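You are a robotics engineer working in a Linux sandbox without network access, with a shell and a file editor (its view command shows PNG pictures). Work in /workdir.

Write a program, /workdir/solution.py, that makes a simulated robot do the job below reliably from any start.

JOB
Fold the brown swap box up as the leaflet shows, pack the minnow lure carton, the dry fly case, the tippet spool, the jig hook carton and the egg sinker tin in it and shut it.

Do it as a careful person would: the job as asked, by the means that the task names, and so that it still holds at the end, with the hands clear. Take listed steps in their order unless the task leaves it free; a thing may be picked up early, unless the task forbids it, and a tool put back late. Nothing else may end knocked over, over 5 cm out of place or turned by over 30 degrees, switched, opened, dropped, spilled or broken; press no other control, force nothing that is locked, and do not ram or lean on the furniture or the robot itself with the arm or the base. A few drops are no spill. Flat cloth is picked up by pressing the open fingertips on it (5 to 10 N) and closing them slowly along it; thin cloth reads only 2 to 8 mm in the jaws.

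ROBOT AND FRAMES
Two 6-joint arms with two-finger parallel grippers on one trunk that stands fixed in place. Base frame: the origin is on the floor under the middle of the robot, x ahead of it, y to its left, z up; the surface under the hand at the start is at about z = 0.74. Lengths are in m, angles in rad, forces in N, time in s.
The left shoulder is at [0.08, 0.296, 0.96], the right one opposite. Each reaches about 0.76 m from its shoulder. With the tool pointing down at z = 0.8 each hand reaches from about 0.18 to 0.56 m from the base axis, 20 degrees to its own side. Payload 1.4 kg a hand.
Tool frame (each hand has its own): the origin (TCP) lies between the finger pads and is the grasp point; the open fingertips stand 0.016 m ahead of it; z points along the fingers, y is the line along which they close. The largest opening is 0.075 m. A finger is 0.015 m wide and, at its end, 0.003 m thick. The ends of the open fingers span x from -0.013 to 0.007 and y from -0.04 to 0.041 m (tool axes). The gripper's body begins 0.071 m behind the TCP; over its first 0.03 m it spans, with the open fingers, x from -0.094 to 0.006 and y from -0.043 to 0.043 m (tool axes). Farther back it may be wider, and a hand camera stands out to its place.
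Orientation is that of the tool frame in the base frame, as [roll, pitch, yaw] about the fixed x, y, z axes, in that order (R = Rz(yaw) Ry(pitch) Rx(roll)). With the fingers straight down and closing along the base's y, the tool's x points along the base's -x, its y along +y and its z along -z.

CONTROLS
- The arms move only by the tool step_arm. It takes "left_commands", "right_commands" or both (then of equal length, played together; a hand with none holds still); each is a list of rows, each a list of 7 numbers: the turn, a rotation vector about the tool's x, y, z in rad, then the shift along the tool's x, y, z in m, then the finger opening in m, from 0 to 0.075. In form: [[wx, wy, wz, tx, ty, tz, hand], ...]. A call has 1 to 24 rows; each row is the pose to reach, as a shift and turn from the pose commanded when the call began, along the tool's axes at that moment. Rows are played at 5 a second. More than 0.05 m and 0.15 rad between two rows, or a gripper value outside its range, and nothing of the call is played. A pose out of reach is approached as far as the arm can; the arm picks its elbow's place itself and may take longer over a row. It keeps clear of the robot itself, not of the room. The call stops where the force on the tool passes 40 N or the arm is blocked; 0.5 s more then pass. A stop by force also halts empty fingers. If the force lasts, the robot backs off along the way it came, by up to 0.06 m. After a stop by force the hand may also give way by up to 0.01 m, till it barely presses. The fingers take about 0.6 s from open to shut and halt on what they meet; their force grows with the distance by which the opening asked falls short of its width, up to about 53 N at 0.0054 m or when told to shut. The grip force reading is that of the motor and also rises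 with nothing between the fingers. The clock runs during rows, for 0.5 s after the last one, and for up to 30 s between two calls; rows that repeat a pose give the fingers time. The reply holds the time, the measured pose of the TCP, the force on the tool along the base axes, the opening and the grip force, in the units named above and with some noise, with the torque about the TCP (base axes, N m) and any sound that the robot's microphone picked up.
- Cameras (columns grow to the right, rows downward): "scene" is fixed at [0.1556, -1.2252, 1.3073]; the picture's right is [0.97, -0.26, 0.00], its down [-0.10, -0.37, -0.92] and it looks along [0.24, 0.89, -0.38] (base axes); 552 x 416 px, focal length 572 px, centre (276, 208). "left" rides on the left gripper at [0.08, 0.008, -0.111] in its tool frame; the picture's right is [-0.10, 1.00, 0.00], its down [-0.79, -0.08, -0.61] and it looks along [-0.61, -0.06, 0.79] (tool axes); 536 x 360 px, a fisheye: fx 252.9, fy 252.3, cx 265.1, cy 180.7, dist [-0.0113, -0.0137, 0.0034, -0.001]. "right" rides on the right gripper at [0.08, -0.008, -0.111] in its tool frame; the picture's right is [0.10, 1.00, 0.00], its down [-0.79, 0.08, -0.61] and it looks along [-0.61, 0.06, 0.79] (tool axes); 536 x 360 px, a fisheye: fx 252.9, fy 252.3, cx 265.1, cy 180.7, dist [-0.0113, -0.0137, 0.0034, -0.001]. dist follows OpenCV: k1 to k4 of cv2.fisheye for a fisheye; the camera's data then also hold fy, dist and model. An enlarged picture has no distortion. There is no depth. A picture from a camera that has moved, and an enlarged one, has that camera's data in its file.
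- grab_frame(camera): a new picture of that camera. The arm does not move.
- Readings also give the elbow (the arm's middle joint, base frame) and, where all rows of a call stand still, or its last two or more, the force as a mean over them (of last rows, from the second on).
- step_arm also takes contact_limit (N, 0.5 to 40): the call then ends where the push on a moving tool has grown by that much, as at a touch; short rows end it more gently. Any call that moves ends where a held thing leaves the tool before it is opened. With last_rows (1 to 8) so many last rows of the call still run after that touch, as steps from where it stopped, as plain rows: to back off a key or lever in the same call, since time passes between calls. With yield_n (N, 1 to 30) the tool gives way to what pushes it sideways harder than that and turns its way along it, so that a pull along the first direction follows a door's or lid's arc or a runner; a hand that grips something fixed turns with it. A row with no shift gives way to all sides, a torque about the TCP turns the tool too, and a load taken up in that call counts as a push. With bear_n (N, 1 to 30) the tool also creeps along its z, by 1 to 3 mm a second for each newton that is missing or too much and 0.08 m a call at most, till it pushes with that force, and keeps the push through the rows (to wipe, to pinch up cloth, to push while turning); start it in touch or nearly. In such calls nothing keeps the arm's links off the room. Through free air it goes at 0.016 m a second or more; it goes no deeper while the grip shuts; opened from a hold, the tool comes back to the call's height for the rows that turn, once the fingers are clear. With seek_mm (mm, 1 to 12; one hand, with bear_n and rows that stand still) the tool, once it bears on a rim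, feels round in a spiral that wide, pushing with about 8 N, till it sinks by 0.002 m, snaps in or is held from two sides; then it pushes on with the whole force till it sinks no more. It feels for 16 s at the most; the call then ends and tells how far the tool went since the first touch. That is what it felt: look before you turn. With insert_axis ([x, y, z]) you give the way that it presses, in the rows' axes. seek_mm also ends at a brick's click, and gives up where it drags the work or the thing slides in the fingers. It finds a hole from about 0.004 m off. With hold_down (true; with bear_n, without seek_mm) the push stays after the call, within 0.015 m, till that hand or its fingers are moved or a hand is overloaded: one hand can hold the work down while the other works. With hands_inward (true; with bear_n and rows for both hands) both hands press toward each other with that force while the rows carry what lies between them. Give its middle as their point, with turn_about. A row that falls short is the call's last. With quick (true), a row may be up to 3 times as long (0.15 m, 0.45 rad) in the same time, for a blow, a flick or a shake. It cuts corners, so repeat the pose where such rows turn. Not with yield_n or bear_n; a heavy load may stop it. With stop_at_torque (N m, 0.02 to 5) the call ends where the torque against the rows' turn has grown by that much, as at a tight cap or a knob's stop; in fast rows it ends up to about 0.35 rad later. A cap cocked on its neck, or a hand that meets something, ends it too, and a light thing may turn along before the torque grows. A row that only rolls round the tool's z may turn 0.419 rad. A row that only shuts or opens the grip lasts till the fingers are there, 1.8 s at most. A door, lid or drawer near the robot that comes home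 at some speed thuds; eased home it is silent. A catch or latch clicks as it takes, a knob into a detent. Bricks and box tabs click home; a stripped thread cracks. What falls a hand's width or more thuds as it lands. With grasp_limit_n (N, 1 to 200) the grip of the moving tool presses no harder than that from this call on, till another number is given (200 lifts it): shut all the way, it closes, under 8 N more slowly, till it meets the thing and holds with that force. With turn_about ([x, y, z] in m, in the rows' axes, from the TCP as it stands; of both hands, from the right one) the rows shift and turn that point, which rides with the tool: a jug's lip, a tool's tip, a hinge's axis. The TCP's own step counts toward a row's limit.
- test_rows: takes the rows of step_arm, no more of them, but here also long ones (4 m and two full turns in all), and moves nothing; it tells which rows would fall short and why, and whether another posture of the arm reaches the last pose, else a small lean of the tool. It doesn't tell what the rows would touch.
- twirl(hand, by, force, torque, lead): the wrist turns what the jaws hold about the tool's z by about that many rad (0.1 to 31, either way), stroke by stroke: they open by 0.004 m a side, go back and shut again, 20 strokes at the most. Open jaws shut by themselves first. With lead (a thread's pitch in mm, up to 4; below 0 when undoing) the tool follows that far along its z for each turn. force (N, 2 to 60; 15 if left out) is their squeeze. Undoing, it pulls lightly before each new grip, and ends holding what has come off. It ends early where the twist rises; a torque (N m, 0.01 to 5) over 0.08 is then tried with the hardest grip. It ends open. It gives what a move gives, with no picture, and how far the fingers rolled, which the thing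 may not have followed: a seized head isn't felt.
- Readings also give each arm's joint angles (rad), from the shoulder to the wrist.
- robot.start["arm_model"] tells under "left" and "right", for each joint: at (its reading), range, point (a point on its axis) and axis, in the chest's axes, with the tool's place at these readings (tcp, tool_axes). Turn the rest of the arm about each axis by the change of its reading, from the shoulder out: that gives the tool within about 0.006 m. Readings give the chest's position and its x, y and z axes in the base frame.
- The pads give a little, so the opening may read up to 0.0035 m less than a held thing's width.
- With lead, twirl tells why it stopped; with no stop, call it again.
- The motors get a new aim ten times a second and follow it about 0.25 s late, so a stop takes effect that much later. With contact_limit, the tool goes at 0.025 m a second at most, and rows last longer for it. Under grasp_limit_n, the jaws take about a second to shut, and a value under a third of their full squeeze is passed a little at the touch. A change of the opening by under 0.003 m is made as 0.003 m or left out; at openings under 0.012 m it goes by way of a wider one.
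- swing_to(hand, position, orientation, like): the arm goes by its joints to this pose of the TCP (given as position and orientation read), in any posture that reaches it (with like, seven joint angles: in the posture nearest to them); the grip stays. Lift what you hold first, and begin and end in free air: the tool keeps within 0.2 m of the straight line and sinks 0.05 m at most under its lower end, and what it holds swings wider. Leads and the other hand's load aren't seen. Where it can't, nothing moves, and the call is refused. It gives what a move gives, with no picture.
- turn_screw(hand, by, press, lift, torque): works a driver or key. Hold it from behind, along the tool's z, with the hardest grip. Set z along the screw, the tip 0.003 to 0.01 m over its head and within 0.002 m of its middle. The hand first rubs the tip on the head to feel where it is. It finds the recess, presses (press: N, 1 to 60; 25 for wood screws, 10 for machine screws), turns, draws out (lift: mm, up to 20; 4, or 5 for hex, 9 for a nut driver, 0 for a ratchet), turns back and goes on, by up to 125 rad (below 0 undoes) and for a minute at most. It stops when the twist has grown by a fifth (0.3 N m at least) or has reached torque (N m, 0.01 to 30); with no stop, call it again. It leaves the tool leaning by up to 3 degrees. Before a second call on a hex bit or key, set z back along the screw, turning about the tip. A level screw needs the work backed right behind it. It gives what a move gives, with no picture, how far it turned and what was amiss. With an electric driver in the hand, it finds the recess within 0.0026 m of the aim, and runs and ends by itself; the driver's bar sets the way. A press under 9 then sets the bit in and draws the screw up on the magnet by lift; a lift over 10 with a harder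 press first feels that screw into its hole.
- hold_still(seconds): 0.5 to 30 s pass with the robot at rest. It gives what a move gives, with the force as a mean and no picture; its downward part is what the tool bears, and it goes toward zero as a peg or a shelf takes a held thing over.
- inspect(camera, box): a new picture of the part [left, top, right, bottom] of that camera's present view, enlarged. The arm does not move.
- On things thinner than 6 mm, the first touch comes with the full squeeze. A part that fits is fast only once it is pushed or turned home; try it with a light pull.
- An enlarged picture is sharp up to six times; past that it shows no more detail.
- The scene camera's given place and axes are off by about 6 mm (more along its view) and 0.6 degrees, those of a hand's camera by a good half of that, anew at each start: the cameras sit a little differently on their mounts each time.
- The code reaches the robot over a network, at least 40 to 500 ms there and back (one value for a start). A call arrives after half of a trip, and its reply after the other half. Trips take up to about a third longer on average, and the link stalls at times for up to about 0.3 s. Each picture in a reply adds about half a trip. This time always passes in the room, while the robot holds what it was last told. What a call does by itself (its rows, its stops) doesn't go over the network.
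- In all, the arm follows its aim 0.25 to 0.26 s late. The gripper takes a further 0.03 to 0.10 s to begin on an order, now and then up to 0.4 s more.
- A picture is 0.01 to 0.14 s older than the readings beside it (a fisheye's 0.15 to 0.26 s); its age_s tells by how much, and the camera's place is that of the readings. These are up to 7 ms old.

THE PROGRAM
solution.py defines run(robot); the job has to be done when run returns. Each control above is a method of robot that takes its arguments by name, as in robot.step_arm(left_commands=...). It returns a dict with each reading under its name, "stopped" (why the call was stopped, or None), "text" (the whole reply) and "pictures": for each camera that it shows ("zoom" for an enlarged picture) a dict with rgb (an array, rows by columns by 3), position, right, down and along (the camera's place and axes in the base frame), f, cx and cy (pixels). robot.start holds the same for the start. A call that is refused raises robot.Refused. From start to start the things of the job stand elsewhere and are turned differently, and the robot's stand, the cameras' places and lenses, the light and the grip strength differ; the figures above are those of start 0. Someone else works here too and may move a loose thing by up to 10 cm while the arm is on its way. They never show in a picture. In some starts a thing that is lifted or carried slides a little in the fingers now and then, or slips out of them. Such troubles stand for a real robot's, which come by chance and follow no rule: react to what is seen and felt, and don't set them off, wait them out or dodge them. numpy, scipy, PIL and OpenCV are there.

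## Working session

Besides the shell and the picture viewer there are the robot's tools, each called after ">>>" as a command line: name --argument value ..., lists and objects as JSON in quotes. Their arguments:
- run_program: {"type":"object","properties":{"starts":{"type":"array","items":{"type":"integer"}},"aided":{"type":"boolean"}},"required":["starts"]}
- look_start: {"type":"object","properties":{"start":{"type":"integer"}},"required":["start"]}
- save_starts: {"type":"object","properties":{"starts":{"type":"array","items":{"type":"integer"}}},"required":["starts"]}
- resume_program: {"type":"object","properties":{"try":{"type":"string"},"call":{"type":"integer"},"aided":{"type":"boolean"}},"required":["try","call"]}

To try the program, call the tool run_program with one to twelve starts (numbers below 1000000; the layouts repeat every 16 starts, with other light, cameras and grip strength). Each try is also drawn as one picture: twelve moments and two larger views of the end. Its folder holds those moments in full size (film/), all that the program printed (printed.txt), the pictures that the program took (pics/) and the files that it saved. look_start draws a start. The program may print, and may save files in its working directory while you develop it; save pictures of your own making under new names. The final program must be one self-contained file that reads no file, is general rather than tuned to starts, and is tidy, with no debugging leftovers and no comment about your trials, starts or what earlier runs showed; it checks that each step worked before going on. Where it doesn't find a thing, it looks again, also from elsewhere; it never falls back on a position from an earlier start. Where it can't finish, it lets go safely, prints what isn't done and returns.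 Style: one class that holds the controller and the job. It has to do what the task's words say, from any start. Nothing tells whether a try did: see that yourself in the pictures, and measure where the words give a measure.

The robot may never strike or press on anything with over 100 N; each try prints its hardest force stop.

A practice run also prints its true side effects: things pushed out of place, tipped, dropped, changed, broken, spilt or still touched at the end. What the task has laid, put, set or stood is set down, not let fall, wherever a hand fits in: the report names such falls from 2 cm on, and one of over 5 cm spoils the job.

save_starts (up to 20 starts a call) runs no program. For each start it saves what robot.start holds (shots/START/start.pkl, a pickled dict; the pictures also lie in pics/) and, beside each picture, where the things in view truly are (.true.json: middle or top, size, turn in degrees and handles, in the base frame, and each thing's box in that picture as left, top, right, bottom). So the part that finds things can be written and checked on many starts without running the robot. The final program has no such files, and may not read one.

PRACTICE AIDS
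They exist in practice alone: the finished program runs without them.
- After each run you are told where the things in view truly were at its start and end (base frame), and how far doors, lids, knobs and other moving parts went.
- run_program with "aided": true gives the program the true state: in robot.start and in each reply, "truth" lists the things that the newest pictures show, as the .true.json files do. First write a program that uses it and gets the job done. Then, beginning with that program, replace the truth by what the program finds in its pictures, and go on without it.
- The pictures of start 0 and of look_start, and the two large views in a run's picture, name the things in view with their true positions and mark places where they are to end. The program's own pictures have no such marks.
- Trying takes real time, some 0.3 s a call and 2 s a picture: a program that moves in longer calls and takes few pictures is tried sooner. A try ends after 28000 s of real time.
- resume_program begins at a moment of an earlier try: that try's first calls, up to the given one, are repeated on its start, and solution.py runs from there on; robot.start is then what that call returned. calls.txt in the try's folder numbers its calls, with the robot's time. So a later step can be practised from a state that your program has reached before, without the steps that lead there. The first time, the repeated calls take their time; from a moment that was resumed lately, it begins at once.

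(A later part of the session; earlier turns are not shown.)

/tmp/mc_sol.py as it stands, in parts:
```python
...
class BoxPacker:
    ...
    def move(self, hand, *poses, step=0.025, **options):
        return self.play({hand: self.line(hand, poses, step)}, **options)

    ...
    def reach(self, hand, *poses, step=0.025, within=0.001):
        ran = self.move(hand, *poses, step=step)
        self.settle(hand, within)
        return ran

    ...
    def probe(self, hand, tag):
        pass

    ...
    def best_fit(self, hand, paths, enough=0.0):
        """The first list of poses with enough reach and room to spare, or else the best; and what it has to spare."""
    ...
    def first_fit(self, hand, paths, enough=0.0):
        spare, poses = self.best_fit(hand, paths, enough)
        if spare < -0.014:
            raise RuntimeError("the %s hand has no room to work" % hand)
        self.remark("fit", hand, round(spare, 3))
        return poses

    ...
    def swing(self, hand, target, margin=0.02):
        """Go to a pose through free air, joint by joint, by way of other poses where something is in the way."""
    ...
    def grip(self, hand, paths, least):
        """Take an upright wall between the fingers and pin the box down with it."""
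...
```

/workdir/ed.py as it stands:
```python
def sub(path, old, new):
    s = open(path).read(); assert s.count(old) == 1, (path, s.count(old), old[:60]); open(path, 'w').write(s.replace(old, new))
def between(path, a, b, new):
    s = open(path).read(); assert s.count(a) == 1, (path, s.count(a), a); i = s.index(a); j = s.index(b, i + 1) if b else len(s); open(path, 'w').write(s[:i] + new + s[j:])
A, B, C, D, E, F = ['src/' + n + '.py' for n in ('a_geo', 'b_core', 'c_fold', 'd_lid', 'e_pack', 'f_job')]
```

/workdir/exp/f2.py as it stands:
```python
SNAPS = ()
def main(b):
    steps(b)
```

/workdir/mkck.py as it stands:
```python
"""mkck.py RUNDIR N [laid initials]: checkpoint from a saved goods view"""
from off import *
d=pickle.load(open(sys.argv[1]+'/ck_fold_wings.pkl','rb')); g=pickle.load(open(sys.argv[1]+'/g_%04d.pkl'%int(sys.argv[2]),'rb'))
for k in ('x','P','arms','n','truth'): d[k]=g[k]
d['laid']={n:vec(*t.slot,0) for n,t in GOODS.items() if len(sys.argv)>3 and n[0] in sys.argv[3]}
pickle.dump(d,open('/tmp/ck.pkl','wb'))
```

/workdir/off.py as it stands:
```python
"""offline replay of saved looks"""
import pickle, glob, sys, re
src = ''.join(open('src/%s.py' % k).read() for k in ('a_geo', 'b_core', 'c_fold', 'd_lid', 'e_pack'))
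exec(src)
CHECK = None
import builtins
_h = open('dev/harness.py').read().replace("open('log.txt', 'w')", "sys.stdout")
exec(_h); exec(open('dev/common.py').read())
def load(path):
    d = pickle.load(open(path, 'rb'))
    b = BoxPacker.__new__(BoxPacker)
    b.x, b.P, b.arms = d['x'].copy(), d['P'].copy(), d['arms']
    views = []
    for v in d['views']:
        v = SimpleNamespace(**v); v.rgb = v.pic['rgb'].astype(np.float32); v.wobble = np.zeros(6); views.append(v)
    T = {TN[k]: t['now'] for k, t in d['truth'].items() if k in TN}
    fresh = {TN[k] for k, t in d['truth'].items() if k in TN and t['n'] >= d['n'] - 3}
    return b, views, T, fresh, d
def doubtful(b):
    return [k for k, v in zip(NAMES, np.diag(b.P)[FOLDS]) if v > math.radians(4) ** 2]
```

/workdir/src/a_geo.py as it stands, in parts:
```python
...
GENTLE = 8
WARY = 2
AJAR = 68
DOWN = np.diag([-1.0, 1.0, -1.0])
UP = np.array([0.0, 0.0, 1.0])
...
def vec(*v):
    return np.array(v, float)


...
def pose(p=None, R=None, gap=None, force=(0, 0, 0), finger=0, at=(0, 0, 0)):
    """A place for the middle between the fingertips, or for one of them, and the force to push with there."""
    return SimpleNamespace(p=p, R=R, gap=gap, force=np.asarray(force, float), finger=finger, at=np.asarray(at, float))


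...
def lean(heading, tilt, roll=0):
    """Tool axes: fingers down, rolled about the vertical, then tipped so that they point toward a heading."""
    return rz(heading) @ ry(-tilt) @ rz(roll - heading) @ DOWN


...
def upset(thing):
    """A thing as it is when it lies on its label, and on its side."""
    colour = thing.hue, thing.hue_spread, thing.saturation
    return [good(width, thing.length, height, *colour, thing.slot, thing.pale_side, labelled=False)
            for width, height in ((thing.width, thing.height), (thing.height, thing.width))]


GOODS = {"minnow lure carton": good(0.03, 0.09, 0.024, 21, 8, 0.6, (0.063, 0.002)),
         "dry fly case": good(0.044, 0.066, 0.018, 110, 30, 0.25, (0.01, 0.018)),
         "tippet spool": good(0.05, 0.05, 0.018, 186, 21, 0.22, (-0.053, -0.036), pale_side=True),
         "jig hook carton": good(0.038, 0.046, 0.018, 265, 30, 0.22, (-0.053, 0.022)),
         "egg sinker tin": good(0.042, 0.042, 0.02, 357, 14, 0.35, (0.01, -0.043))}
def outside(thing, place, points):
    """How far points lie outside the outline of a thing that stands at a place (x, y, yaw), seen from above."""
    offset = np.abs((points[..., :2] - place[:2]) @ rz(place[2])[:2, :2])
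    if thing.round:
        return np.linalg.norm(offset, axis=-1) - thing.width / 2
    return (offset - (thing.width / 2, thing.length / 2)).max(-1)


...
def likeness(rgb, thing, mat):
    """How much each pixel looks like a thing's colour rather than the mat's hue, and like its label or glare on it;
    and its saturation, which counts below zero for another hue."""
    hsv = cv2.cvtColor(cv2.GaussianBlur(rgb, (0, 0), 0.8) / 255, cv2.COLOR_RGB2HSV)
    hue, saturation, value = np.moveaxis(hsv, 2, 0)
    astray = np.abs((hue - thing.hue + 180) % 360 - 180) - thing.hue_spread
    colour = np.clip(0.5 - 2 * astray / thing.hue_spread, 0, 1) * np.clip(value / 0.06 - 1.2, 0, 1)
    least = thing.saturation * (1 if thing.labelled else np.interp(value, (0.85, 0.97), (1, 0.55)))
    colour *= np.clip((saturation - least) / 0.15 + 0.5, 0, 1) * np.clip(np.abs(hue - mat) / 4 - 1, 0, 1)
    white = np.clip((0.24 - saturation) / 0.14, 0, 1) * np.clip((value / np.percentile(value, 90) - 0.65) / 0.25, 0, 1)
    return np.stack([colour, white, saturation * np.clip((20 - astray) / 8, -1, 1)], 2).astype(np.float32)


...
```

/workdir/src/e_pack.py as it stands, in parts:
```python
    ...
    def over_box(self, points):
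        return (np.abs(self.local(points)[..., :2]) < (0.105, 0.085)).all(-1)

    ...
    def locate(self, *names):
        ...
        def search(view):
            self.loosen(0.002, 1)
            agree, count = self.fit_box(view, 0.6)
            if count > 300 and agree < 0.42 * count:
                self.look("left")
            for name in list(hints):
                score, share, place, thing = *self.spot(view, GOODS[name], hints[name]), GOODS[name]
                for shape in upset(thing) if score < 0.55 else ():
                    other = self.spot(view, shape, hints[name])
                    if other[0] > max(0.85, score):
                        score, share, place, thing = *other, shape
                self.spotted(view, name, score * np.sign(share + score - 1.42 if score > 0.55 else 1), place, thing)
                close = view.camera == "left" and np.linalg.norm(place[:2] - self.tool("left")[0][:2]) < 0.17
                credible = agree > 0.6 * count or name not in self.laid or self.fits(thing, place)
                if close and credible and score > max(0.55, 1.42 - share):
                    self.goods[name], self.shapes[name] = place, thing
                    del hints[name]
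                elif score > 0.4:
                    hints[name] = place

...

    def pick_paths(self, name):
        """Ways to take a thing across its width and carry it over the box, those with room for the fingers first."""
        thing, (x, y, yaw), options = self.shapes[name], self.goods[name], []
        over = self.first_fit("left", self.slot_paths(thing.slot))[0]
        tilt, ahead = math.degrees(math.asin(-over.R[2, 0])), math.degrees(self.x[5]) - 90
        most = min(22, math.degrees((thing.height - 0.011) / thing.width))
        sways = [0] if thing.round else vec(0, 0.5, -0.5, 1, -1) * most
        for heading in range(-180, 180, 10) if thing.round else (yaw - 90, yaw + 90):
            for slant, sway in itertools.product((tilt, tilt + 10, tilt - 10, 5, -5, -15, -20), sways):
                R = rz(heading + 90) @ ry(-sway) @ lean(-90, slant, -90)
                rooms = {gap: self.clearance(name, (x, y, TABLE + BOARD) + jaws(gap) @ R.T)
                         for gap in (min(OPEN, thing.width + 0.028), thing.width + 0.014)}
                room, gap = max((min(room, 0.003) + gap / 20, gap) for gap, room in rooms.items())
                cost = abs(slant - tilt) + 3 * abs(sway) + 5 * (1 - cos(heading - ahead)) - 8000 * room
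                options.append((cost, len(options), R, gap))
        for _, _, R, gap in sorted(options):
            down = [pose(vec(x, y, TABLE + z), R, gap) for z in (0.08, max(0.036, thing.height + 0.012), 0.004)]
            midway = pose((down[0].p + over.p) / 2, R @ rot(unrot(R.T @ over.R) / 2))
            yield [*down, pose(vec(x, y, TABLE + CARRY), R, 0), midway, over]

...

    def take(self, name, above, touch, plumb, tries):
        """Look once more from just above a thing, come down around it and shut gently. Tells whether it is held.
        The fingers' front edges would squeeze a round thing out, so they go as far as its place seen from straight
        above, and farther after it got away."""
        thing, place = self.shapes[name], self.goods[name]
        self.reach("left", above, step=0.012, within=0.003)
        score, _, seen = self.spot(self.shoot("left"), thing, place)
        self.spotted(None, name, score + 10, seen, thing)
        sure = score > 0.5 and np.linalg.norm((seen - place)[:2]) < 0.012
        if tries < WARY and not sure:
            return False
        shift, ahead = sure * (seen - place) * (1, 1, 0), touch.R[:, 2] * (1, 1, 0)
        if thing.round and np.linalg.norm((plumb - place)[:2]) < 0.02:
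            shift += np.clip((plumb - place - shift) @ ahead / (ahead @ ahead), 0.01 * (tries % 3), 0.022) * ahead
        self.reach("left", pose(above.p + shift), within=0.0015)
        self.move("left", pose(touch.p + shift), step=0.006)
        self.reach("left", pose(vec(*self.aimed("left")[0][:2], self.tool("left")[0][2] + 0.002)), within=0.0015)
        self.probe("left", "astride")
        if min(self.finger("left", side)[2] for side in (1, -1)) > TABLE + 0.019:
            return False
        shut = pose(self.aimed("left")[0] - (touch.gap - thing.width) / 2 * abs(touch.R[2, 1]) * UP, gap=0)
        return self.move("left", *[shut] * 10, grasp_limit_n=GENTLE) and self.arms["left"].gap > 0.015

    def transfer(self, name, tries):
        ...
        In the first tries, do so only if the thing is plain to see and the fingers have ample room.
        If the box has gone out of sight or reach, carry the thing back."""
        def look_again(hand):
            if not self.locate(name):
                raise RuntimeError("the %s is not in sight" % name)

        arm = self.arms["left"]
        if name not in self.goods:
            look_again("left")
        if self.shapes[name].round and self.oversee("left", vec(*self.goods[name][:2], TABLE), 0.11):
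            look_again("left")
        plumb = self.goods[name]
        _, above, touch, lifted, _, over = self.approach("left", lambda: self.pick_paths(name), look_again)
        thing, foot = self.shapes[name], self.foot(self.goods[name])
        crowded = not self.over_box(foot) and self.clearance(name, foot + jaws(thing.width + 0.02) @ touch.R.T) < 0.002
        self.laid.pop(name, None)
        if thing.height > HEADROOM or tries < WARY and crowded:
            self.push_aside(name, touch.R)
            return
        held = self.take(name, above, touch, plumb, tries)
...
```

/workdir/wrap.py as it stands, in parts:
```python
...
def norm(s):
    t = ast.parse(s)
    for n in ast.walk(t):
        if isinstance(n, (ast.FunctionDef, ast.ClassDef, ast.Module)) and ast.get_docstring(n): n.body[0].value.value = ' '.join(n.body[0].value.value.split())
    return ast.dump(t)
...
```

```bash
cd /workdir && cat > /tmp/e.py <<'EOF'
from ed import *
sub(A,'''WARY = 2
''','''WARY = 2
FAR = 0.575
''')
sub(A,'''    and its saturation, which counts below zero for another hue."""
''','''    and its saturation, which counts below zero for another hue. A plain top may be bleached by the light."""
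''')
sub(E,'''upset(thing) if score < 0.55 else ():''','''upset(thing) if score < 0.7 else ():''')
sub(E,'''other[0] > max(0.85, score):''','''other[0] > 0.8 and other[0] > score:''')
sub(E,'''other[0] > 0.8 and other[0] > score:''','''other[0] > max(0.8, score):''')
sub(E,'''    def take(self, name, above''','''    def hook_paths(self, name):
        """Ways to stretch the shut fingers out over a thing and draw it toward the robot."""
        thing, place = self.shapes[name], self.goods[name]
        ray = self.foot(place) + (thing.height - 0.011) * UP + np.outer(np.arange(0, 0.1, 0.002), (1, 0, 0))
        behind = ray[outside(thing, place, ray) > 0.022][0]
        x, y, _ = behind - self.arms["left"].points[0]
        heading, stroke = math.degrees(math.atan2(y, x)), ((0, 0, 0.06), (0, 0, 0), (-0.06, 0, 0), (-0.05, 0, 0.07))
        for tilt in (35, 42, 49, 56):
            yield [pose(behind + shift, lean(heading, tilt, heading - 90), 0) for shift in stroke]

    def draw_near(self, name):
        """Draw a thing nearer if it lies too far out for a good grip. Tells whether it did."""
        foot = self.foot(self.goods[name])
        far = np.linalg.norm((foot - self.arms["left"].points[0])[:2]) > FAR and not self.over_box(foot)
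        if not far or self.best_fit("left", self.pick_paths(name, 0.5))[0] > 0:
            return False
        start, behind, *stroke = self.first_fit("left", self.hook_paths(name))
        self.swing("left", start)
        self.reach("left", behind, step=0.008, within=0.002)
        self.probe("left", "hook")
        self.move("left", *stroke, step=0.005)
        self.goods[name][0] -= 0.045
        return True

    def take(self, name, above''')
sub(E,'''    def pick_paths(self, name):
        """Ways to take a thing across its width and carry it over the box, those with room for the fingers first."""
''','''    def pick_paths(self, name, leeway=1.0):
        """Ways to take a thing across its width and carry it over the box, those with room for the fingers first.
        The hand leans sideways by a share of what the thing's height allows."""
''')
sub(E,'''most = min(22, math.degrees((thing.height - 0.011) / thing.width))''','''most = leeway * min(22, math.degrees((thing.height - 0.011) / thing.width))''')
sub(E,'''            look_again("left")
        if self.shapes[name].round and''','''            look_again("left")
        if self.draw_near(name):
            return
        if self.shapes[name].round and''')
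EOF
PYTHONPATH=. python3 /tmp/e.py
cat > t64.py <<'EOF'
from off import *
import time
name='minnow lure carton'
b,views,T,fresh,d=load('runs/072_start160001/g_1141.pkl')
ck=pickle.load(open('runs/072_start160001/ck_fold_wings.pkl','rb'))
for k,v in ck.items():
    if not hasattr(b,k): setattr(b,k,v)
print(b.arms['left'].points[0])
for pl in ((.573,-.023,-15),(.584,-.05,-28),(.53,-.023,-15),(.54,-.05,-28),(.62,-.05,0),(.65,.08,0),(.62,0,60),(.6,-.12,0),(.605,.08,0),(.615,.075,0),(.64,.2,0)):
  for sh in (GOODS[name],upset(GOODS[name])[1],GOODS['dry fly case']):
    b.goods={name:vec(*pl)}; b.shapes={name:sh}
    t=time.time()
    print(pl,sh.height,'d %.3f'%np.linalg.norm(vec(*pl[:2])-b.arms['left'].points[0][:2]),'pick %.3f %.3f'%(b.best_fit('left',b.pick_paths(name,.5))[0],b.best_fit('left',b.pick_paths(name))[0]),'hook',[round(float(b.best_fit('left',[p])[0]),3) for p in b.hook_paths(name)],'%.1fs'%(time.time()-t))
EOF
python3 t64.py; grep -c " aside " runs/0{6,7}*/log.txt | grep -v ":0"; cat dev/common.py | sed -n 34,200p; sed -n 688,700p runs/072_start160001/calls.txt | cut -c1-150
```

```text
[0.0601 0.2999 0.9191]
(0.573, -0.023, -15) 0.024 d 0.606 pick -inf 0.000 hook [0.025, 0.015, 0.004, -0.008] 0.1s
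(0.573, -0.023, -15) 0.03 d 0.606 pick -inf 0.000 hook [0.031, 0.021, 0.009, -0.002] 0.1s
(0.573, -0.023, -15) 0.018 d 0.606 pick -inf -inf hook [0.019, 0.009, -0.002, -0.014] 0.1s
(0.584, -0.05, -28) 0.024 d 0.630 pick -inf -inf hook [0.019, 0.008, -0.003, -0.015] 0.1s
(0.584, -0.05, -28) 0.03 d 0.630 pick -inf -inf hook [0.025, 0.014, 0.003, -0.009] 0.1s
(0.584, -0.05, -28) 0.018 d 0.630 pick -inf -inf hook [-0.002, 0.002, -0.009, -0.021] 0.1s
(0.53, -0.023, -15) 0.024 d 0.570 pick 0.004 0.004 hook [0.024, 0.014, 0.003, -0.009] 0.1s
(0.53, -0.023, -15) 0.03 d 0.570 pick 0.004 0.004 hook [0.03, 0.02, 0.009, -0.003] 0.1s
(0.53, -0.023, -15) 0.018 d 0.570 pick -0.007 0.018 hook [0.019, 0.008, -0.003, -0.015] 0.1s
(0.54, -0.05, -28) 0.024 d 0.594 pick -inf 0.000 hook [0.018, 0.007, -0.004, -0.016] 0.1s
(0.54, -0.05, -28) 0.03 d 0.594 pick -inf 0.000 hook [0.024, 0.013, 0.002, -0.01] 0.1s
(0.54, -0.05, -28) 0.018 d 0.594 pick -inf -inf hook [0.012, 0.002, -0.01, -0.021] 0.1s
(0.62, -0.05, 0) 0.024 d 0.660 pick -inf -0.024 hook [-inf, 0.009, -0.002, -0.014] 0.2s
(0.62, -0.05, 0) 0.03 d 0.660 pick -inf -0.024 hook [-inf, 0.015, 0.004, -0.008] 0.2s
(0.62, -0.05, 0) 0.018 d 0.660 pick -inf -inf hook [-inf, 0.001, -0.008, -0.02] 0.1s
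(0.65, 0.08, 0) 0.024 d 0.630 pick -inf -0.002 hook [-0.01, -0.01, -0.01, -0.013] 0.2s
(0.65, 0.08, 0) 0.03 d 0.630 pick -inf -0.001 hook [-0.004, -0.003, -0.003, -0.007] 0.2s
(0.65, 0.08, 0) 0.018 d 0.630 pick -inf -inf hook [-0.018, -0.018, -0.018, -0.019] 0.1s
(0.62, 0, 60) 0.024 d 0.635 pick -0.022 -0.022 hook [-inf, -inf, -0.013, -0.013] 0.2s
(0.62, 0, 60) 0.03 d 0.635 pick -0.022 -0.022 hook [-inf, -0.013, -0.005, -0.005] 0.2s
(0.62, 0, 60) 0.018 d 0.635 pick -0.007 -0.007 hook [-inf, -0.007, -0.007, -0.013] 0.2s
(0.6, -0.12, 0) 0.024 d 0.684 pick -inf -inf hook [-inf, -inf, 0.028, 0.016] 0.1s
(0.6, -0.12, 0) 0.03 d 0.684 pick -inf -inf hook [-inf, -inf, 0.033, 0.022] 0.1s
(0.6, -0.12, 0) 0.018 d 0.684 pick -inf -inf hook [-inf, -inf, 0.005, 0.01] 0.1s
(0.605, 0.08, 0) 0.024 d 0.588 pick 0.004 0.004 hook [0.025, 0.014, 0.003, -0.009] 0.1s
(0.605, 0.08, 0) 0.03 d 0.588 pick 0.004 0.004 hook [0.031, 0.02, 0.009, -0.003] 0.1s
(0.605, 0.08, 0) 0.018 d 0.588 pick -inf -0.008 hook [0.019, 0.008, -0.003, -0.015] 0.1s
(0.615, 0.075, 0) 0.024 d 0.599 pick -0.011 0.021 hook [0.022, 0.014, 0.003, -0.008] 0.2s
(0.615, 0.075, 0) 0.03 d 0.599 pick -0.011 0.021 hook [0.028, 0.02, 0.009, -0.003] 0.2s
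(0.615, 0.075, 0) 0.018 d 0.599 pick -inf -inf hook [0.013, 0.009, -0.003, -0.014] 0.1s
(0.64, 0.2, 0) 0.024 d 0.588 pick -inf 0.000 hook [-0.004, -0.004, -0.005, -0.017] 0.1s
(0.64, 0.2, 0) 0.03 d 0.588 pick -inf 0.000 hook [0.003, 0.003, 0.001, -0.011] 0.1s
(0.64, 0.2, 0) 0.018 d 0.588 pick -inf -inf hook [-0.012, -0.012, -0.012, -0.022] 0.1s
runs/060_start43/log.txt:2
runs/061_start43/log.txt:1
688 1368.8 s step_arm
689 1374.3 s step_arm
690 1375.5 s step_arm
691 1375.7 s inspect
692 1377.7 s step_arm
693 1378.8 s step_arm
694 1379.7 s step_arm
695 1380.8 s step_arm
696 1381.7 s step_arm
697 1382.6 s step_arm
698 1385.0 s step_arm
699 1386.3 s step_arm
700 1388.7 s step_arm
```

```bash
cd /workdir && cat > /tmp/e.py <<'EOF'
from ed import *
sub(A,'FAR = 0.575','FAR = 0.6')
sub(E,'''    def pick_paths(self, name, leeway=1.0):
        """Ways to take a thing across its width and carry it over the box, those with room for the fingers first.
        The hand leans sideways by a share of what the thing's height allows."""
''','''    def pick_paths(self, name):
        """Ways to take a thing across its width and carry it over the box, those with room for the fingers first."""
''')
sub(E,'most = leeway * min(22,','most = min(22,')
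between(E,'    def draw_near(self, name):','        self.swing("left", start)','''    def draw_near(self, name, tries):
        """Draw a far thing nearer: in the first tries for a better grip, later if there is none at all.
        Tells whether it was drawn."""
        foot = self.foot(self.goods[name])
        if np.linalg.norm((foot - self.arms["left"].points[0])[:2]) < FAR or self.over_box(foot):
            return False
        spare, path = self.best_fit("left", self.hook_paths(name))
        if spare < -0.012 or tries > WARY and self.best_fit("left", self.pick_paths(name))[0] > -0.005:
            return False
        start, behind, *stroke = path
''')
sub(E,'if self.draw_near(name):','if self.draw_near(name, tries):')
EOF
PYTHONPATH=. python3 /tmp/e.py; sed -n '/def hook_paths/,/def take/p' src/e_pack.py; cat mk.py; ls -t exp | head; grep -n "def steps" -A25 dev/*.py; grep -n "CHECK" -B1 -A8 dev/harness.py | head -70; sed -n 630,642p runs/072_start160001/calls.txt
```

```text
    def hook_paths(self, name):
        """Ways to stretch the shut fingers out over a thing and draw it toward the robot."""
        thing, place = self.shapes[name], self.goods[name]
        ray = self.foot(place) + (thing.height - 0.011) * UP + np.outer(np.arange(0, 0.1, 0.002), (1, 0, 0))
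        behind = ray[outside(thing, place, ray) > 0.022][0]
        x, y, _ = behind - self.arms["left"].points[0]
        heading, stroke = math.degrees(math.atan2(y, x)), ((0, 0, 0.06), (0, 0, 0), (-0.06, 0, 0), (-0.05, 0, 0.07))
        for tilt in (35, 42, 49, 56):
            yield [pose(behind + shift, lean(heading, tilt, heading - 90), 0) for shift in stroke]

    def draw_near(self, name, tries):
        """Draw a far thing nearer: in the first tries for a better grip, later if there is none at all.
        Tells whether it was drawn."""
        foot = self.foot(self.goods[name])
        if np.linalg.norm((foot - self.arms["left"].points[0])[:2]) < FAR or self.over_box(foot):
            return False
        spare, path = self.best_fit("left", self.hook_paths(name))
        if spare < -0.012 or tries > WARY and self.best_fit("left", self.pick_paths(name))[0] > -0.005:
            return False
        start, behind, *stroke = path
        self.swing("left", start)
        self.reach("left", behind, step=0.008, within=0.002)
        self.probe("left", "hook")
        self.move("left", *stroke, step=0.005)
        self.goods[name][0] -= 0.045
        return True

    def take(self, name, above, touch, plumb, tries):
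import sys,base64,zlib,glob,pickle
# mk.py exp.py [ckfile]
src=''.join(open(f).read() for f in sorted(glob.glob('src/*.py')))
ck=''
if len(sys.argv)>2:
    raw=open(sys.argv[2],'rb').read(); ck=base64.b85encode(zlib.compress(raw)).decode(); print('resume at call',pickle.loads(raw)['n'])
open('solution.py','w').write(src+'\nCHECK = %r\n'%ck+open('dev/harness.py').read()+open('dev/common.py').read()+open(sys.argv[1]).read())
f3.py
f2.py
f1.py
e28.py
e27.py
e26.py
e25.py
e24.py
e23.py
e22.py
dev/common.py:15:def steps(b, last='shut', skip=()):
dev/common.py-16-    for k in STEPS[getattr(b, 'done', 0):STEPS.index(last) + 1]:
dev/common.py-17-        log('=====', k)
dev/common.py-18-        if k not in skip and b.persist(getattr(b, k)): return log('GAVE UP')
dev/common.py-19-        b.done = STEPS.index(k) + 1; b.mark(k)
dev/common.py-20-
dev/common.py-21-LASTV = [None]
dev/common.py-22-def _shoot(s, hand):
dev/common.py-23-    LASTV[0] = BoxPacker.shoot(s, hand); return LASTV[0]
dev/common.py-24-Dev.shoot = _shoot
dev/common.py-25-def _spotted(s, view, name, score, place, thing):
dev/common.py-26-    view = view or LASTV[0]
dev/common.py-27-    if not hasattr(view, 'saved'):
dev/common.py-28-        view.saved = True
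dev/common.py-29-        pickle.dump(dict(views=[{k: v for k, v in view.__dict__.items() if k not in ('rgb', 'edges')}], x=s.x, P=s.P, truth=s.robot.truth, n=s.robot.n, arms=s.arms, home=s.home), open('g_%04d.pkl' % s.robot.n, 'wb'))
dev/common.py-30-    t = s.robot.truth.get(name)
dev/common.py-31-    err = '' if place is None or not t else '%s %.0f' % (((place[:2] - t['centre'][:2]) * 1e3).round(), 0 if GOODS[name].round else (place[2] - t['yaw']) % 180 - 90)
dev/common.py-32-    log('  spot', s.robot.n, view.camera[0], name[:6] + ('' if thing.labelled else ' UPSET %.3f' % thing.height), '%.2f' % score, err, '' if place is None or not s.calibrated else (s.local(vec(*place[:2], 0))[:2] * 1e3).round())
dev/common.py-33-Dev.spotted = _spotted
31-        s.raw = robot
32:        if CHECK:
33:            d = pickle.loads(zlib.decompress(base64.b85decode(CHECK)))
34-            s.robot = Counter(robot, d.pop('n')); s.robot.truth = d.pop('truth'); s.__dict__.update(d)
35-            for a in s.arms.values(): rest_pose(a)
36-            s.__dict__.setdefault('home', vec(.4, -.09, TABLE)); s.__dict__.setdefault('clicked', False); s.__dict__.setdefault('last_ranges', {}); s.__dict__.setdefault('laid', {}); s.__dict__.setdefault('shapes', dict(GOODS))
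37-        else:
38-            BoxPacker.__init__(s, Counter(robot, 0))
39-    def note(s, reply):
40-        for h, a in s.arms.items():
41-            RECS.append((h, a.q_sent.copy(), a.q.copy(), a.force.copy(), vec(*reply[h + '_wrist_torque']), s.robot.n, a.gap, a.wrench.copy()))
630 1265.0 s step_arm
631 1267.8 s step_arm
632 1272.7 s step_arm
633 1273.6 s swing_to
634 1274.5 s swing_to
635 1275.9 s step_arm
636 1276.8 s step_arm
637 1277.8 s step_arm
638 1278.1 s grab_frame
639 1281.6 s step_arm
640 1282.5 s step_arm
641 1282.8 s grab_frame
642 1287.0 s step_arm
```

```bash
cd /workdir && cat mcall.sh; python3 mkck.py runs/072_start160001 638 && python3 mk.py exp/f2.py /tmp/ck.pkl
```

```text
#!/bin/sh
# mcall.sh "layouts" "seeds"
cp solution.py /tmp/mc_sol.py
for s in $2; do for i in $1; do echo $i $s; done; done | SOL=/tmp/mc_sol.py OMP_NUM_THREADS=1 OPENBLAS_NUM_THREADS=1 xargs -P2 -L1 sh -c 'python3 /workdir/mc.py $0 $1 2>&1 | tail -1'
resume at call 638
```

>>> resume_program --try "072_start160001" --call 638

```text
start 160001: the program ran to its end; ended at 1877 s after 377 calls; force stops 0; side effects: none; picture: runs/073_start160001/film.png
truly, at the start (base frame, m): brown swap box middle [0.5, -0.24, 0.741], turned -180.0 degrees; minnow lure carton middle [0.605, 0.08, 0.76], turned -90.0 degrees; brown swap box inside top [0.5, -0.242, 0.743], turned -180.0 degrees; dry fly case middle [0.52, 0.12, 0.757], turned -90.0 degrees; tippet spool middle [0.373, 0.18, 0.756], turned 121.0 degrees; jig hook carton middle [0.52, 0.028, 0.757], turned -90.0 degrees; egg sinker tin middle [0.409, 0.077, 0.758], turned -174.0 degrees; brown swap box right side middle [0.377, -0.24, 0.741], turned to 0.0 degrees (shut 90.0, open 0.0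); brown swap box right front ear middle [0.377, -0.135, 0.741], turned to -0.0 degrees (shut 90.0, open 0.0); brown swap box right back ear middle [0.377, -0.343, 0.741], turned to 0.0 degrees (shut 90.0, open 0.0); brown swap box front wall middle [0.5, -0.137, 0.741], turned to -0.0 degrees (shut 90.0, open 0.0); brown swap box wall top middle [0.5, -0.112, 0.741], turned to -0.0 degrees (shut 90.0, open 0.0); brown swap box inner wall middle [0.5, -0.088, 0.741], turned to 0.0 degrees (shut 90.0, open 0.0); brown swap box back wall middle [0.5, -0.344, 0.741], turned to -0.0 degrees (shut 90.0, open 0.0); brown swap box right lid wing middle [0.387, -0.444, 0.741], turned to 0.0 degrees (shut 90.0, open 0.0); brown swap box lid middle [0.5, -0.442, 0.741], turned to 0.0 degrees (shut 90.0, open 0.0)
truly, at the end (base frame, m): brown swap box middle [0.39, -0.172, 0.741], turned 172.0 degrees; brown swap box inside top [0.389, -0.174, 0.743], turned 172.0 degrees; brown swap box back wall middle [0.378, -0.254, 0.763], turned to 87.0 degrees (shut 90.0, open 0.0); brown swap box right back ear middle [0.302, -0.239, 0.763], turned to 89.3 degrees (shut 90.0, open 0.0); brown swap box lid middle [0.389, -0.179, 0.785], turned to 92.7 degrees (shut 90.0, open 0.0); brown swap box right lid wing middle [0.292, -0.162, 0.768], turned to 87.6 degrees (shut 90.0, open 0.0); brown swap box right side middle [0.289, -0.158, 0.763], turned to 90.1 degrees (shut 90.0, open 0.0); brown swap box left side middle [0.49, -0.187, 0.763], turned to 89.1 degrees (shut 90.0, open 0.0); brown swap box wall top middle [0.401, -0.095, 0.785], turned to 82.1 degrees (shut 90.0, open 0.0); brown swap box lid flap middle [0.4, -0.103, 0.768], turned to 86.7 degrees (shut 90.0, open 0.0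); brown swap box inner wall middle [0.4, -0.098, 0.764], turned to 96.9 degrees (shut 90.0, open 0.0); brown swap box right front ear middle [0.327, -0.084, 0.763], turned to 89.6 degrees (shut 90.0, open 0.0); brown swap box front wall middle [0.401, -0.091, 0.763], turned to 89.4 degrees (shut 90.0, open 0.0)
truly, parts that move: brown swap box right side turns from 90 (shut) to 0 (open) degrees: 0 at the start, 0 to 140.9 on the way, 90.1 at the end; brown swap box right front ear turns from 90 (shut) to 0 (open) degrees: -0 at the start, -13.8 to 154.7 on the way, 89.6 at the end; brown swap box right back ear turns from 90 (shut) to 0 (open) degrees: 0 at the start, -13.8 to 156.3 on the way, 89.3 at the end; brown swap box front wall turns from 90 (shut) to 0 (open) degrees: -0 at the start, -1.1 to 90.8 on the way, 89.4 at the end; brown swap box wall top turns from 90 (shut) to 0 (open) degrees: -0 at the start, -0 to 98.2 on the way, 82.1 at the end; brown swap box inner wall turns from 90 (shut) to 0 (open) degrees: 0 at the start, 0 to 108.1 on the way, 96.9 at the end; brown swap box back wall turns from 90 (shut) to 0 (open) degrees: -0 at the start, -0.9 to 90.7 on the way, 87 at the end; brown swap box right lid wing turns from 90 (shut) to 0 (open) degrees: 0 at the start, -0.8 to 147.8 on the way, 87.6 at the end
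```

```bash
cd /workdir; ls runs | tail -3; awk '/===== pack/,/===== shut/' runs/073_start160001/log.txt | grep -E "STOP|TROUBLE| grasp | laid | aside | hook |minnow" | cut -c1-200 | head -70; tail -3 runs/073_start160001/log.txt | cut -c1-200; cat chk.py; python3 chk.py 073
```

```text
072_start160030
072_start160046
073_start160001
  spot 654 l minnow 0.51  [206. 238.]
  spot 657 l minnow 0.40  [114. 220.]
  spot 660 l minnow 0.46  [117. 227.]
  spot 661 s minnow 0.41  [194. 167.]
  spot 664 l minnow 0.39  [115. 207.]
  spot 667 l minnow UPSET 0.024 0.90  [159. 186.]
# 673 hook left t 1346.5 tip [198.8 193.   19.3] miss [ 0.6  0.2 -1.7] [ 0.2 -0.  -0.1] F [ 3.6 -2.4 -2.1] gap 0.0 grip 37.7
  spot 677 l minnow 0.40  [ 92. 206.]
  spot 680 l minnow UPSET 0.024 0.88  [118. 178.]
# 700 grasp left t 1383.5 tip [ 90.8 302.1   9. ] miss [-0.  -0.5 -1.9] [-0.1 -0.3 -0.3] F [1.5 0.3 0. ] gap 0.0439 grip 7.2
# 710 laid left t 1399.6 tip [10.4 18.3  6.6] miss [0.3 0.4 4.5] [-0.1 -0.1 -0.3] F [0.9 1.2 3.3] gap 0.0439 grip 7.0
# 732 grasp left t 1431.1 tip [-58.9 344.3   5.7] miss [-0.4 -0.6 -0.9] [ 0.1 -0.1  0.1] F [ 2.7 -0.5  0.4] gap 0.0493 grip 6.4
# 733 STOP stopped in row 7 (left hand): the held thing left the tool; the commanded pose is now the 
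# 749 aside left t 1454.8 tip [ 67.2 214.6  27. ] miss [ 5.9 -0.9  1.1] [ 0.1 -1.7  0.1] F [-5.1  1.9  0. ] gap 0.0214 grip 0.2
# 770 grasp left t 1484.1 tip [-11.6 243.9  12.2] miss [ 0.4 -0.3 -0. ] [-0.2 -0.  -0.1] F [ 4.  -1.6 -0.1] gap 0.0411 grip 5.8
# 780 laid left t 1499.9 tip [ 10.9 -43.8  10.8] miss [ 0.6 -0.8  8.7] [-0.3 -0.4  0. ] F [-4.5  6.   3.8] gap 0.0411 grip 6.0
  spot 788 l minnow UPSET 0.030 0.96  [116. 182.]
# 790 aside left t 1520.2 tip [149.8 170.   42. ] miss [ 5.4 -1.5  4. ] [-0.3 -0.6 -0.1] F [ 5.4 -6.3  1.1] gap 0.0075 grip 0.1
  spot 793 l minnow UPSET 0.030 0.86  [150. 172.]
# 814 grasp left t 1553.4 tip [-52.8 351.5   7.3] miss [ 0.3 -1.1  0.7] [-0.2 -0.3 -0.2] F [ 3.5 -0.5 -1.1] gap 0.049 grip 5.9
# 815 STOP stopped in row 7 (left hand): the held thing left the tool; the commanded pose is now the 
# 835 grasp left t 1579.6 tip [ 70.8 218.7   9.7] miss [-0.4  1.6 -0.6] [ 0.  -0.   0.5] F [ 8.7 -4.1 -0.1] gap 0.0374 grip 8.4
# 844 laid left t 1593.8 tip [-52.3  22.7   6.9] miss [0.7 0.7 4.8] [0.2 0.1 0.5] F [ 1.3 -2.   5.2] gap 0.0374 grip 7.6
# 852 hook left t 1606.6 tip [192.4 180.9  23.8] miss [ 0.9  0.7 -1. ] [-0.  -0.2  0.2] F [ 6.1 -4.4 -1.1] gap 0.0 grip 41.1
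  spot 856 l minnow UPSET 0.030 0.97  [112. 161.]
# 879 grasp left t 1645.7 tip [-60.2 352.8   3.5] miss [-5.4  1.5 -1.6] [ 0.2  0.6 -0.4] F [2.  0.2 0.2] gap 0.0493 grip 7.9
# 884 laid left t 1658.2 tip [-54.8 -37.    7. ] miss [-2.  -0.5  4.9] [ 0.1 -0.2 -0.2] F [-0.2  1.1  3.8] gap 0.0493 grip 7.1
  spot 891 l minnow 0.30  [115. 153.]
  spot 894 l minnow UPSET 0.024 0.92  [116. 160.]
  spot 898 l minnow UPSET 0.030 0.98  [118. 167.]
  spot 906 l minnow UPSET 0.030 10.10  [105. 148.]
# 916 STOP stopped in row 10 (left hand): the held thing left the tool; the commanded pose is now the
# 918 grasp left t 1704.7 tip [120.8 165.4  21. ] miss [0. 0. 0.] [0. 0. 0.] F [ 0.7 -0.2  0.1] gap 0.0238 grip 10.3
  spot 923 l minnow UPSET 0.030 0.97  [129. 163.]
  spot 927 l minnow UPSET 0.030 0.94  [134. 150.]
  spot 935 l minnow UPSET 0.030 10.77  [127. 151.]
# 941 grasp left t 1739.2 tip [132.  152.1  10.2] miss [4.4 0.9 1.5] [-0.5 -0.7  0.3] F [-4.6  1.5  2.4] gap 0.033 grip 8.8
# 950 STOP stopped in row 7 (left hand): the held thing left the tool; the commanded pose is now the 
# 952 laid left t 1754.6 tip [61.8  4.   8.4] miss [0. 0. 0.] [0. 0. 0.] F [ 0.4 -0.6  0. ] gap 0.0238 grip 5.6
  spot 956 l minnow UPSET 0.030 0.94  [60.  3.]
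  spot 958 l minnow UPSET 0.030 0.94  [60.  3.]
# 1008 home left t 1865.6 tip [-0.3 68.1 46.3] miss [-0.4  0.3  0.2] [-0.1  0.2 -0.1] F [ 0.2 -1.3 10.2] gap 0.018 grip 0.0
  look 1013 0.94 lead 84  d -2 0 0 at 385 -184 -10 lid 91/?
MARK shut 1015 1876.8 real 2427 cpu 43
import glob,sys,cv2,numpy as np,re
run=sys.argv[1]; A=[];B=[]
for d in sorted(glob.glob('runs/%s_start*'%run)):
    P=sorted(glob.glob(d+'/pics/*.png'),key=lambda p:int(re.search(r'/(\d+)_\w+\.png',p).group(1)))
    c=[p for q,p in zip(P,P[1:]) if 'left' in p and 'left' in q]
    im=cv2.resize(cv2.imread(c[-1])[:300,68:468],(400,300)); cv2.putText(im,d[-3:]+' '+c[-1].split('/')[-1][:4],(3,16),0,.55,(0,255,255),2); A.append(im)
    F=sorted(glob.glob(d+'/film/*.png'))
    odd=[l.strip()[:110] for l in open(d+'/calls.txt') if len(l.split())>4 or 'swing' in l]
    print(d,len(P),P[-1].split('/')[-1],odd)
print([f.split('/')[-1] for f in F])
while len(A)%4: A.append(A[0]*0)
cv2.imwrite('v/packed_%s.jpg'%run,np.vstack([np.hstack(A[i:i+4]) for i in range(0,len(A),4)]))
runs/073_start160001 67 1079_left.png ['633 1273.6 s swing_to', '634 1274.5 s swing_to', '734 1434.9 s swing_to', '735 1435.9 s swing_to', '816 1556.9 s swing_to', '817 1557.8 s swing_to', '917 1703.8 s swing_to', '918 1704.7 s swing_to', '951 1753.6 s swing_to', '952 1754.6 s swing_to']
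['00_0s.png', '01_51s.png', '02_109s.png', '03_160s.png', '04_258s.png', '05_418s.png', '06_667s.png', '07_875s.png', '08_1099s.png', '09_1287s.png', '10_1585s.png', '11_1877s.png']
```

View /workdir/runs/073_start160001/film.png

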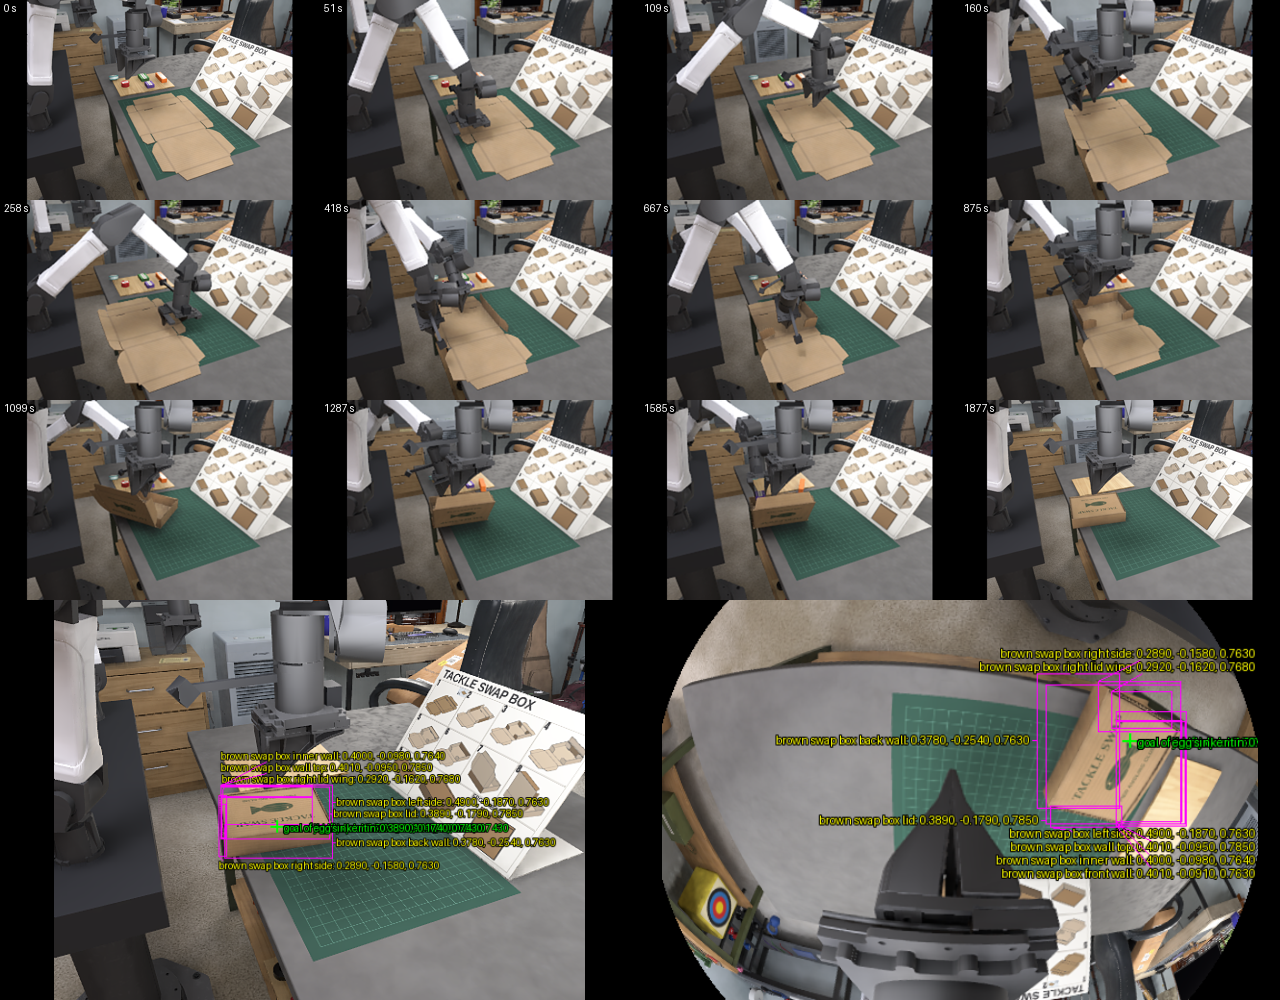

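```bash
cd /workdir && cp -r src bak/src_073; for d in runs/072_start* runs/071_start* runs/068_start*; do echo "$d: $(awk '/===== pack/,/===== shut/' $d/log.txt | grep -E "STOP| grasp " | sed -E 's/.* grasp .*gap ([0-9.]+) .*/\1/; s/.*STOP stopped in row ([0-9]+).*(left the tool|force).*/[X\1]/' | tr '\n' ' ')"; done; cat t59.py; python3 t59.py 072; python3 t59.py 068; awk '/===== pack/,/===== shut/' runs/073_start160001/log.txt | grep -E "STOP| grasp | astride |tippet" | cut -c1-170 | head -60
```

```text
runs/072_start160001: 0.0323 [X15] 0.0439 0.049 0.0374 [X7] 0.0411 0.019 0.0371 0.0211 0.0279 [X3] 
runs/072_start160002: 0.0292 0.0437 0.0492 0.0374 0.0414 
runs/072_start160004: 0.0294 0.0439 0.0489 0.0372 0.0424 
runs/072_start160007: 0.0293 0.0444 [X11] 0.0505 0.0374 0.0415 0.0316 0.0438 
runs/072_start160009: 0.0295 0.0724 0.0521 0.0659 0.0412 0.072 0.0659 0.0452 0.072 0.0659 0.0439 0.0374 
runs/072_start160011: 0.0292 0.0436 0.0496 0.0376 0.0412 
runs/072_start160013: 0.0293 0.0438 0.049 0.0371 0.0406 [X3] 0.0409 
runs/072_start160014: 0.0343 [X5] 0.0439 0.0486 0.0372 0.0433 [X3] 0.032 [X3] 0.0439 [X3] 0.0326 0.0451 
runs/072_start160017: 0.0294 0.0443 0.0751 0.0373 0.041 0.0491 
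runs/072_start160027: 0.0292 0.0437 0.0496 0.0374 0.0411 
runs/072_start160030: 0.0324 0.0442 0.0487 0.0374 0.0432 [X3] 0.0451 [X3] 0.0451 
runs/072_start160046: 0.0332 0.0716 0.0491 0.0375 0.044 [X3] 0.0473 0.0437 [X3] 0.0451 
runs/071_start190: 0.0294 0.0444 0.049 0.0372 0.0399 
runs/071_start731211: 0.0294 0.0725 0.0494 [X7] 0.0374 0.0413 0.0722 0.0494 0.0438 
runs/071_start731214: 0.0333 0.0444 0.0491 0.0384 0.0342 0.0439 [X3] 0.0414 
runs/071_start94: 0.03 0.0438 0.049 0.0375 0.0399 [X3] 0.041 
runs/068_start145: 0.0344 0.0445 0.049 0.0372 0.0409 
runs/068_start146: 0.0296 0.0723 0.0491 0.0372 0.0387 0.0437 
runs/068_start147: 0.0295 0.0437 0.0493 0.0662 0.041 0.0374 
runs/068_start149: 0.0295 0.0438 0.0493 0.0372 0.0415 
runs/068_start151: 0.0294 0.0437 0.0508 0.0374 0.0413 
runs/068_start152: 0.0295 0.0437 0.0493 0.0375 0.0415 
runs/068_start153: 0.0293 0.0437 0.0521 0.0657 0.0414 0.0661 0.0376 
runs/068_start154: 0.0293 0.0335 0.0437 0.0495 0.0371 0.0417 
runs/068_start156: 0.0319 0.0439 0.0487 0.0372 0.0415 
runs/068_start157: 0.0294 0.0438 [X10] 0.0488 0.0376 0.0456 0.0438 
runs/068_start190: 0.0316 0.0439 0.0491 0.0376 0.0194 0.0396 [X4] 0.0342 [X1] 0.0403 
runs/068_start206: 0.0296 0.0439 0.0485 0.0372 0.0409 
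import glob,re,collections,sys,numpy as np
R=collections.defaultdict(lambda: collections.defaultdict(list))
for f in sorted(sum([glob.glob('runs/%s*/log.txt'%k) for k in sys.argv[1:]],[])):
    L=open(f).read().split('\n'); name=None; lay=int(f.split('start')[1].split('/')[0])%16
    for i,l in enumerate(L):
        m=re.match(r'  spot \d+ l (.{6}).* 1[01]\.\d\d',l)
        if m: name=m.group(1)
        if ' laid left' in l and name:
            tip=np.array(re.search(r'tip \[(.*?)\]',l).group(1).split(),float)
            for x in L[i+1:i+12]:
                m=re.match(r'  spot \d+ l %s (\d\.\d\d).*\[([^\[]*)\]$'%name,x)
                if m and float(m.group(1))>.7:
                    R[name][lay].append(np.array(m.group(2).split(),float)-tip[:2]); break
for k,v in R.items():
    print(k,' | '.join('%d: %s'%(lay,' '.join('%.0f'%-d[1] for d in v[lay])) for lay in sorted(v)))
dry fl 1: 0 -2 | 2: -2 | 4: -3 | 7: -1 | 9: -2 | 11: 1 -6 | 13: -1 | 14: -7 -4 1
tippet 1: 5 -8 | 2: -0 | 4: -2 | 7: 7 | 9: -8 | 11: -9 -1 | 13: -2 | 14: -3 5 -2
egg si 1: 1 -1 | 2: 0 | 4: -5 | 7: -1 | 9: -4 | 11: 1 0 | 13: -1 | 14: -8 -2 -4
jig ho 1: 5 5 | 2: -2 | 4: -5 | 7: -1 | 11: -7 -11 | 13: -2 | 14: -8 -1 -2
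minnow 1: -2 | 2: 3 | 4: -1 | 14: -4 -4 -1
dry fl 1: -1 | 2: -1 | 3: -0 | 5: -2 | 7: 0 | 8: -0 | 9: -4 | 10: -4 | 12: -3 | 13: -1 | 14: -2 -10
tippet 1: 9 | 2: -1 | 3: -2 | 5: -2 | 7: -1 | 8: 4 | 9: -2 | 10: -2 | 12: 3 | 13: -2 | 14: -3 4
jig ho 1: -1 | 2: 0 | 3: -7 | 5: -4 | 7: -6 | 8: -3 | 9: -2 | 10: -6 | 12: -5 | 13: -4 | 14: -4 -10
egg si 1: 1 | 2: 13 | 3: -1 | 5: -2 | 7: -7 | 8: -0 | 9: 8 | 10: 5 | 12: -5 | 13: 1 | 14: 6 1
minnow 2: -8 | 3: 5 | 5: 0 | 7: 6 | 8: 0 | 10: 8 | 13: 10 | 14: -5
  spot 654 l tippet 0.14  [-65. 350.]
  spot 657 l tippet 0.10  [-76. 327.]
  spot 660 l tippet 0.10  [-74. 327.]
  spot 661 s tippet 0.62  [-65. 355.]
  spot 664 l tippet 0.95  [-62. 346.]
# 699 astride left t 1380.3 tip [ 91.8 302.3  13.8] miss [ 1.2 -0.5  3. ] [-0. -0. -0.] F [ 1.1 -0.3 -1.3] gap 0.0717 grip 0.1
# 700 grasp left t 1383.5 tip [ 90.8 302.1   9. ] miss [-0.  -0.5 -1.9] [-0.1 -0.3 -0.3] F [1.5 0.3 0. ] gap 0.0439 grip 7.2
  spot 717 l tippet 0.98  [-61. 345.]
  spot 720 l tippet 0.82  [-59. 349.]
  spot 727 l tippet 10.74  [-60. 353.]
# 731 astride left t 1427.8 tip [-60.1 346.1   6.2] miss [-0.8  1.2 -0.2] [0.  0.5 0.2] F [-0.2  0.2 -2.3] gap 0.0748 grip 0.1
# 732 grasp left t 1431.1 tip [-58.9 344.3   5.7] miss [-0.4 -0.6 -0.9] [ 0.1 -0.1  0.1] F [ 2.7 -0.5  0.4] gap 0.0493 grip 6.4
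# 733 STOP stopped in row 7 (left hand): the held thing left the tool; the commanded pose is now the 
  spot 739 l tippet 0.77  [-57. 352.]
# 769 astride left t 1480.8 tip [-11.9 242.9  11.8] miss [ 0.2 -1.3 -0.3] [ 0.1 -0.1 -0.2] F [-1.6  0.  -2.5] gap 0.0694 grip 0.0
# 770 grasp left t 1484.1 tip [-11.6 243.9  12.2] miss [ 0.4 -0.3 -0. ] [-0.2 -0.  -0.1] F [ 4.  -1.6 -0.1] gap 0.0411 grip 5.8
  spot 796 l tippet 1.00  [-57. 353.]
  spot 799 l tippet 0.88  [-55. 357.]
  spot 802 l tippet 10.75  [-55. 360.]
# 813 astride left t 1550.6 tip [-52.9 351.5   6.6] miss [ 0.7 -1.1  0.1] [0.1 0.1 0.2] F [-4.5  1.   2.3] gap 0.0751 grip 0.1
# 814 grasp left t 1553.4 tip [-52.8 351.5   7.3] miss [ 0.3 -1.1  0.7] [-0.2 -0.3 -0.2] F [ 3.5 -0.5 -1.1] gap 0.049 grip 5.9
# 815 STOP stopped in row 7 (left hand): the held thing left the tool; the commanded pose is now the 
  spot 821 l tippet 0.79  [-60. 358.]
# 834 astride left t 1576.9 tip [ 71.8 216.5   9.9] miss [ 0.4 -0.9 -0.3] [-0.  -0.2 -0.2] F [ 4.3 -2.8 -1.9] gap 0.066 grip 0.1
# 835 grasp left t 1579.6 tip [ 70.8 218.7   9.7] miss [-0.4  1.6 -0.6] [ 0.  -0.   0.5] F [ 8.7 -4.1 -0.1] gap 0.0374 grip 8.4
  spot 859 l tippet 1.00  [-59. 357.]
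  spot 862 l tippet 0.87  [-56. 361.]
  spot 867 l tippet 10.75  [-56. 362.]
# 878 astride left t 1643.0 tip [-54.7 352.7   3.8] miss [ 0.6  0.4 -1.2] [0. 0. 0.] F [-3.1  0.4  1.8] gap 0.0751 grip 0.1
# 879 grasp left t 1645.7 tip [-60.2 352.8   3.5] miss [-5.4  1.5 -1.6] [ 0.2  0.6 -0.4] F [2.  0.2 0.2] gap 0.0493 grip 7.9
  spot 888 l tippet 1.00  [-56. -33.]
# 915 astride left t 1700.4 tip [117.1 166.8  20.6] miss [-1.   0.2 -0.9] [ 0.5  0.3 -0. ] F [-4.9  6.2  2. ] gap 0.052 grip 0.1
# 916 STOP stopped in row 10 (left hand): the held thing left the tool; the commanded pose is now the
# 918 grasp left t 1704.7 tip [120.8 165.4  21. ] miss [0. 0. 0.] [0. 0. 0.] F [ 0.7 -0.2  0.1] gap 0.0238 grip 10.3
# 940 astride left t 1736.5 tip [128.6 150.1  13.8] miss [ 0.9 -0.7  0. ] [-0.2 -0.2 -0.1] F [-9.2  4.3  0.7] gap 0.0517 grip 0.1
# 941 grasp left t 1739.2 tip [132.  152.1  10.2] miss [4.4 0.9 1.5] [-0.5 -0.7  0.3] F [-4.6  1.5  2.4] gap 0.033 grip 8.8
# 950 STOP stopped in row 7 (left hand): the held thing left the tool; the commanded pose is now the 
  spot 958 l tippet 0.96  [-58. -32.]
```

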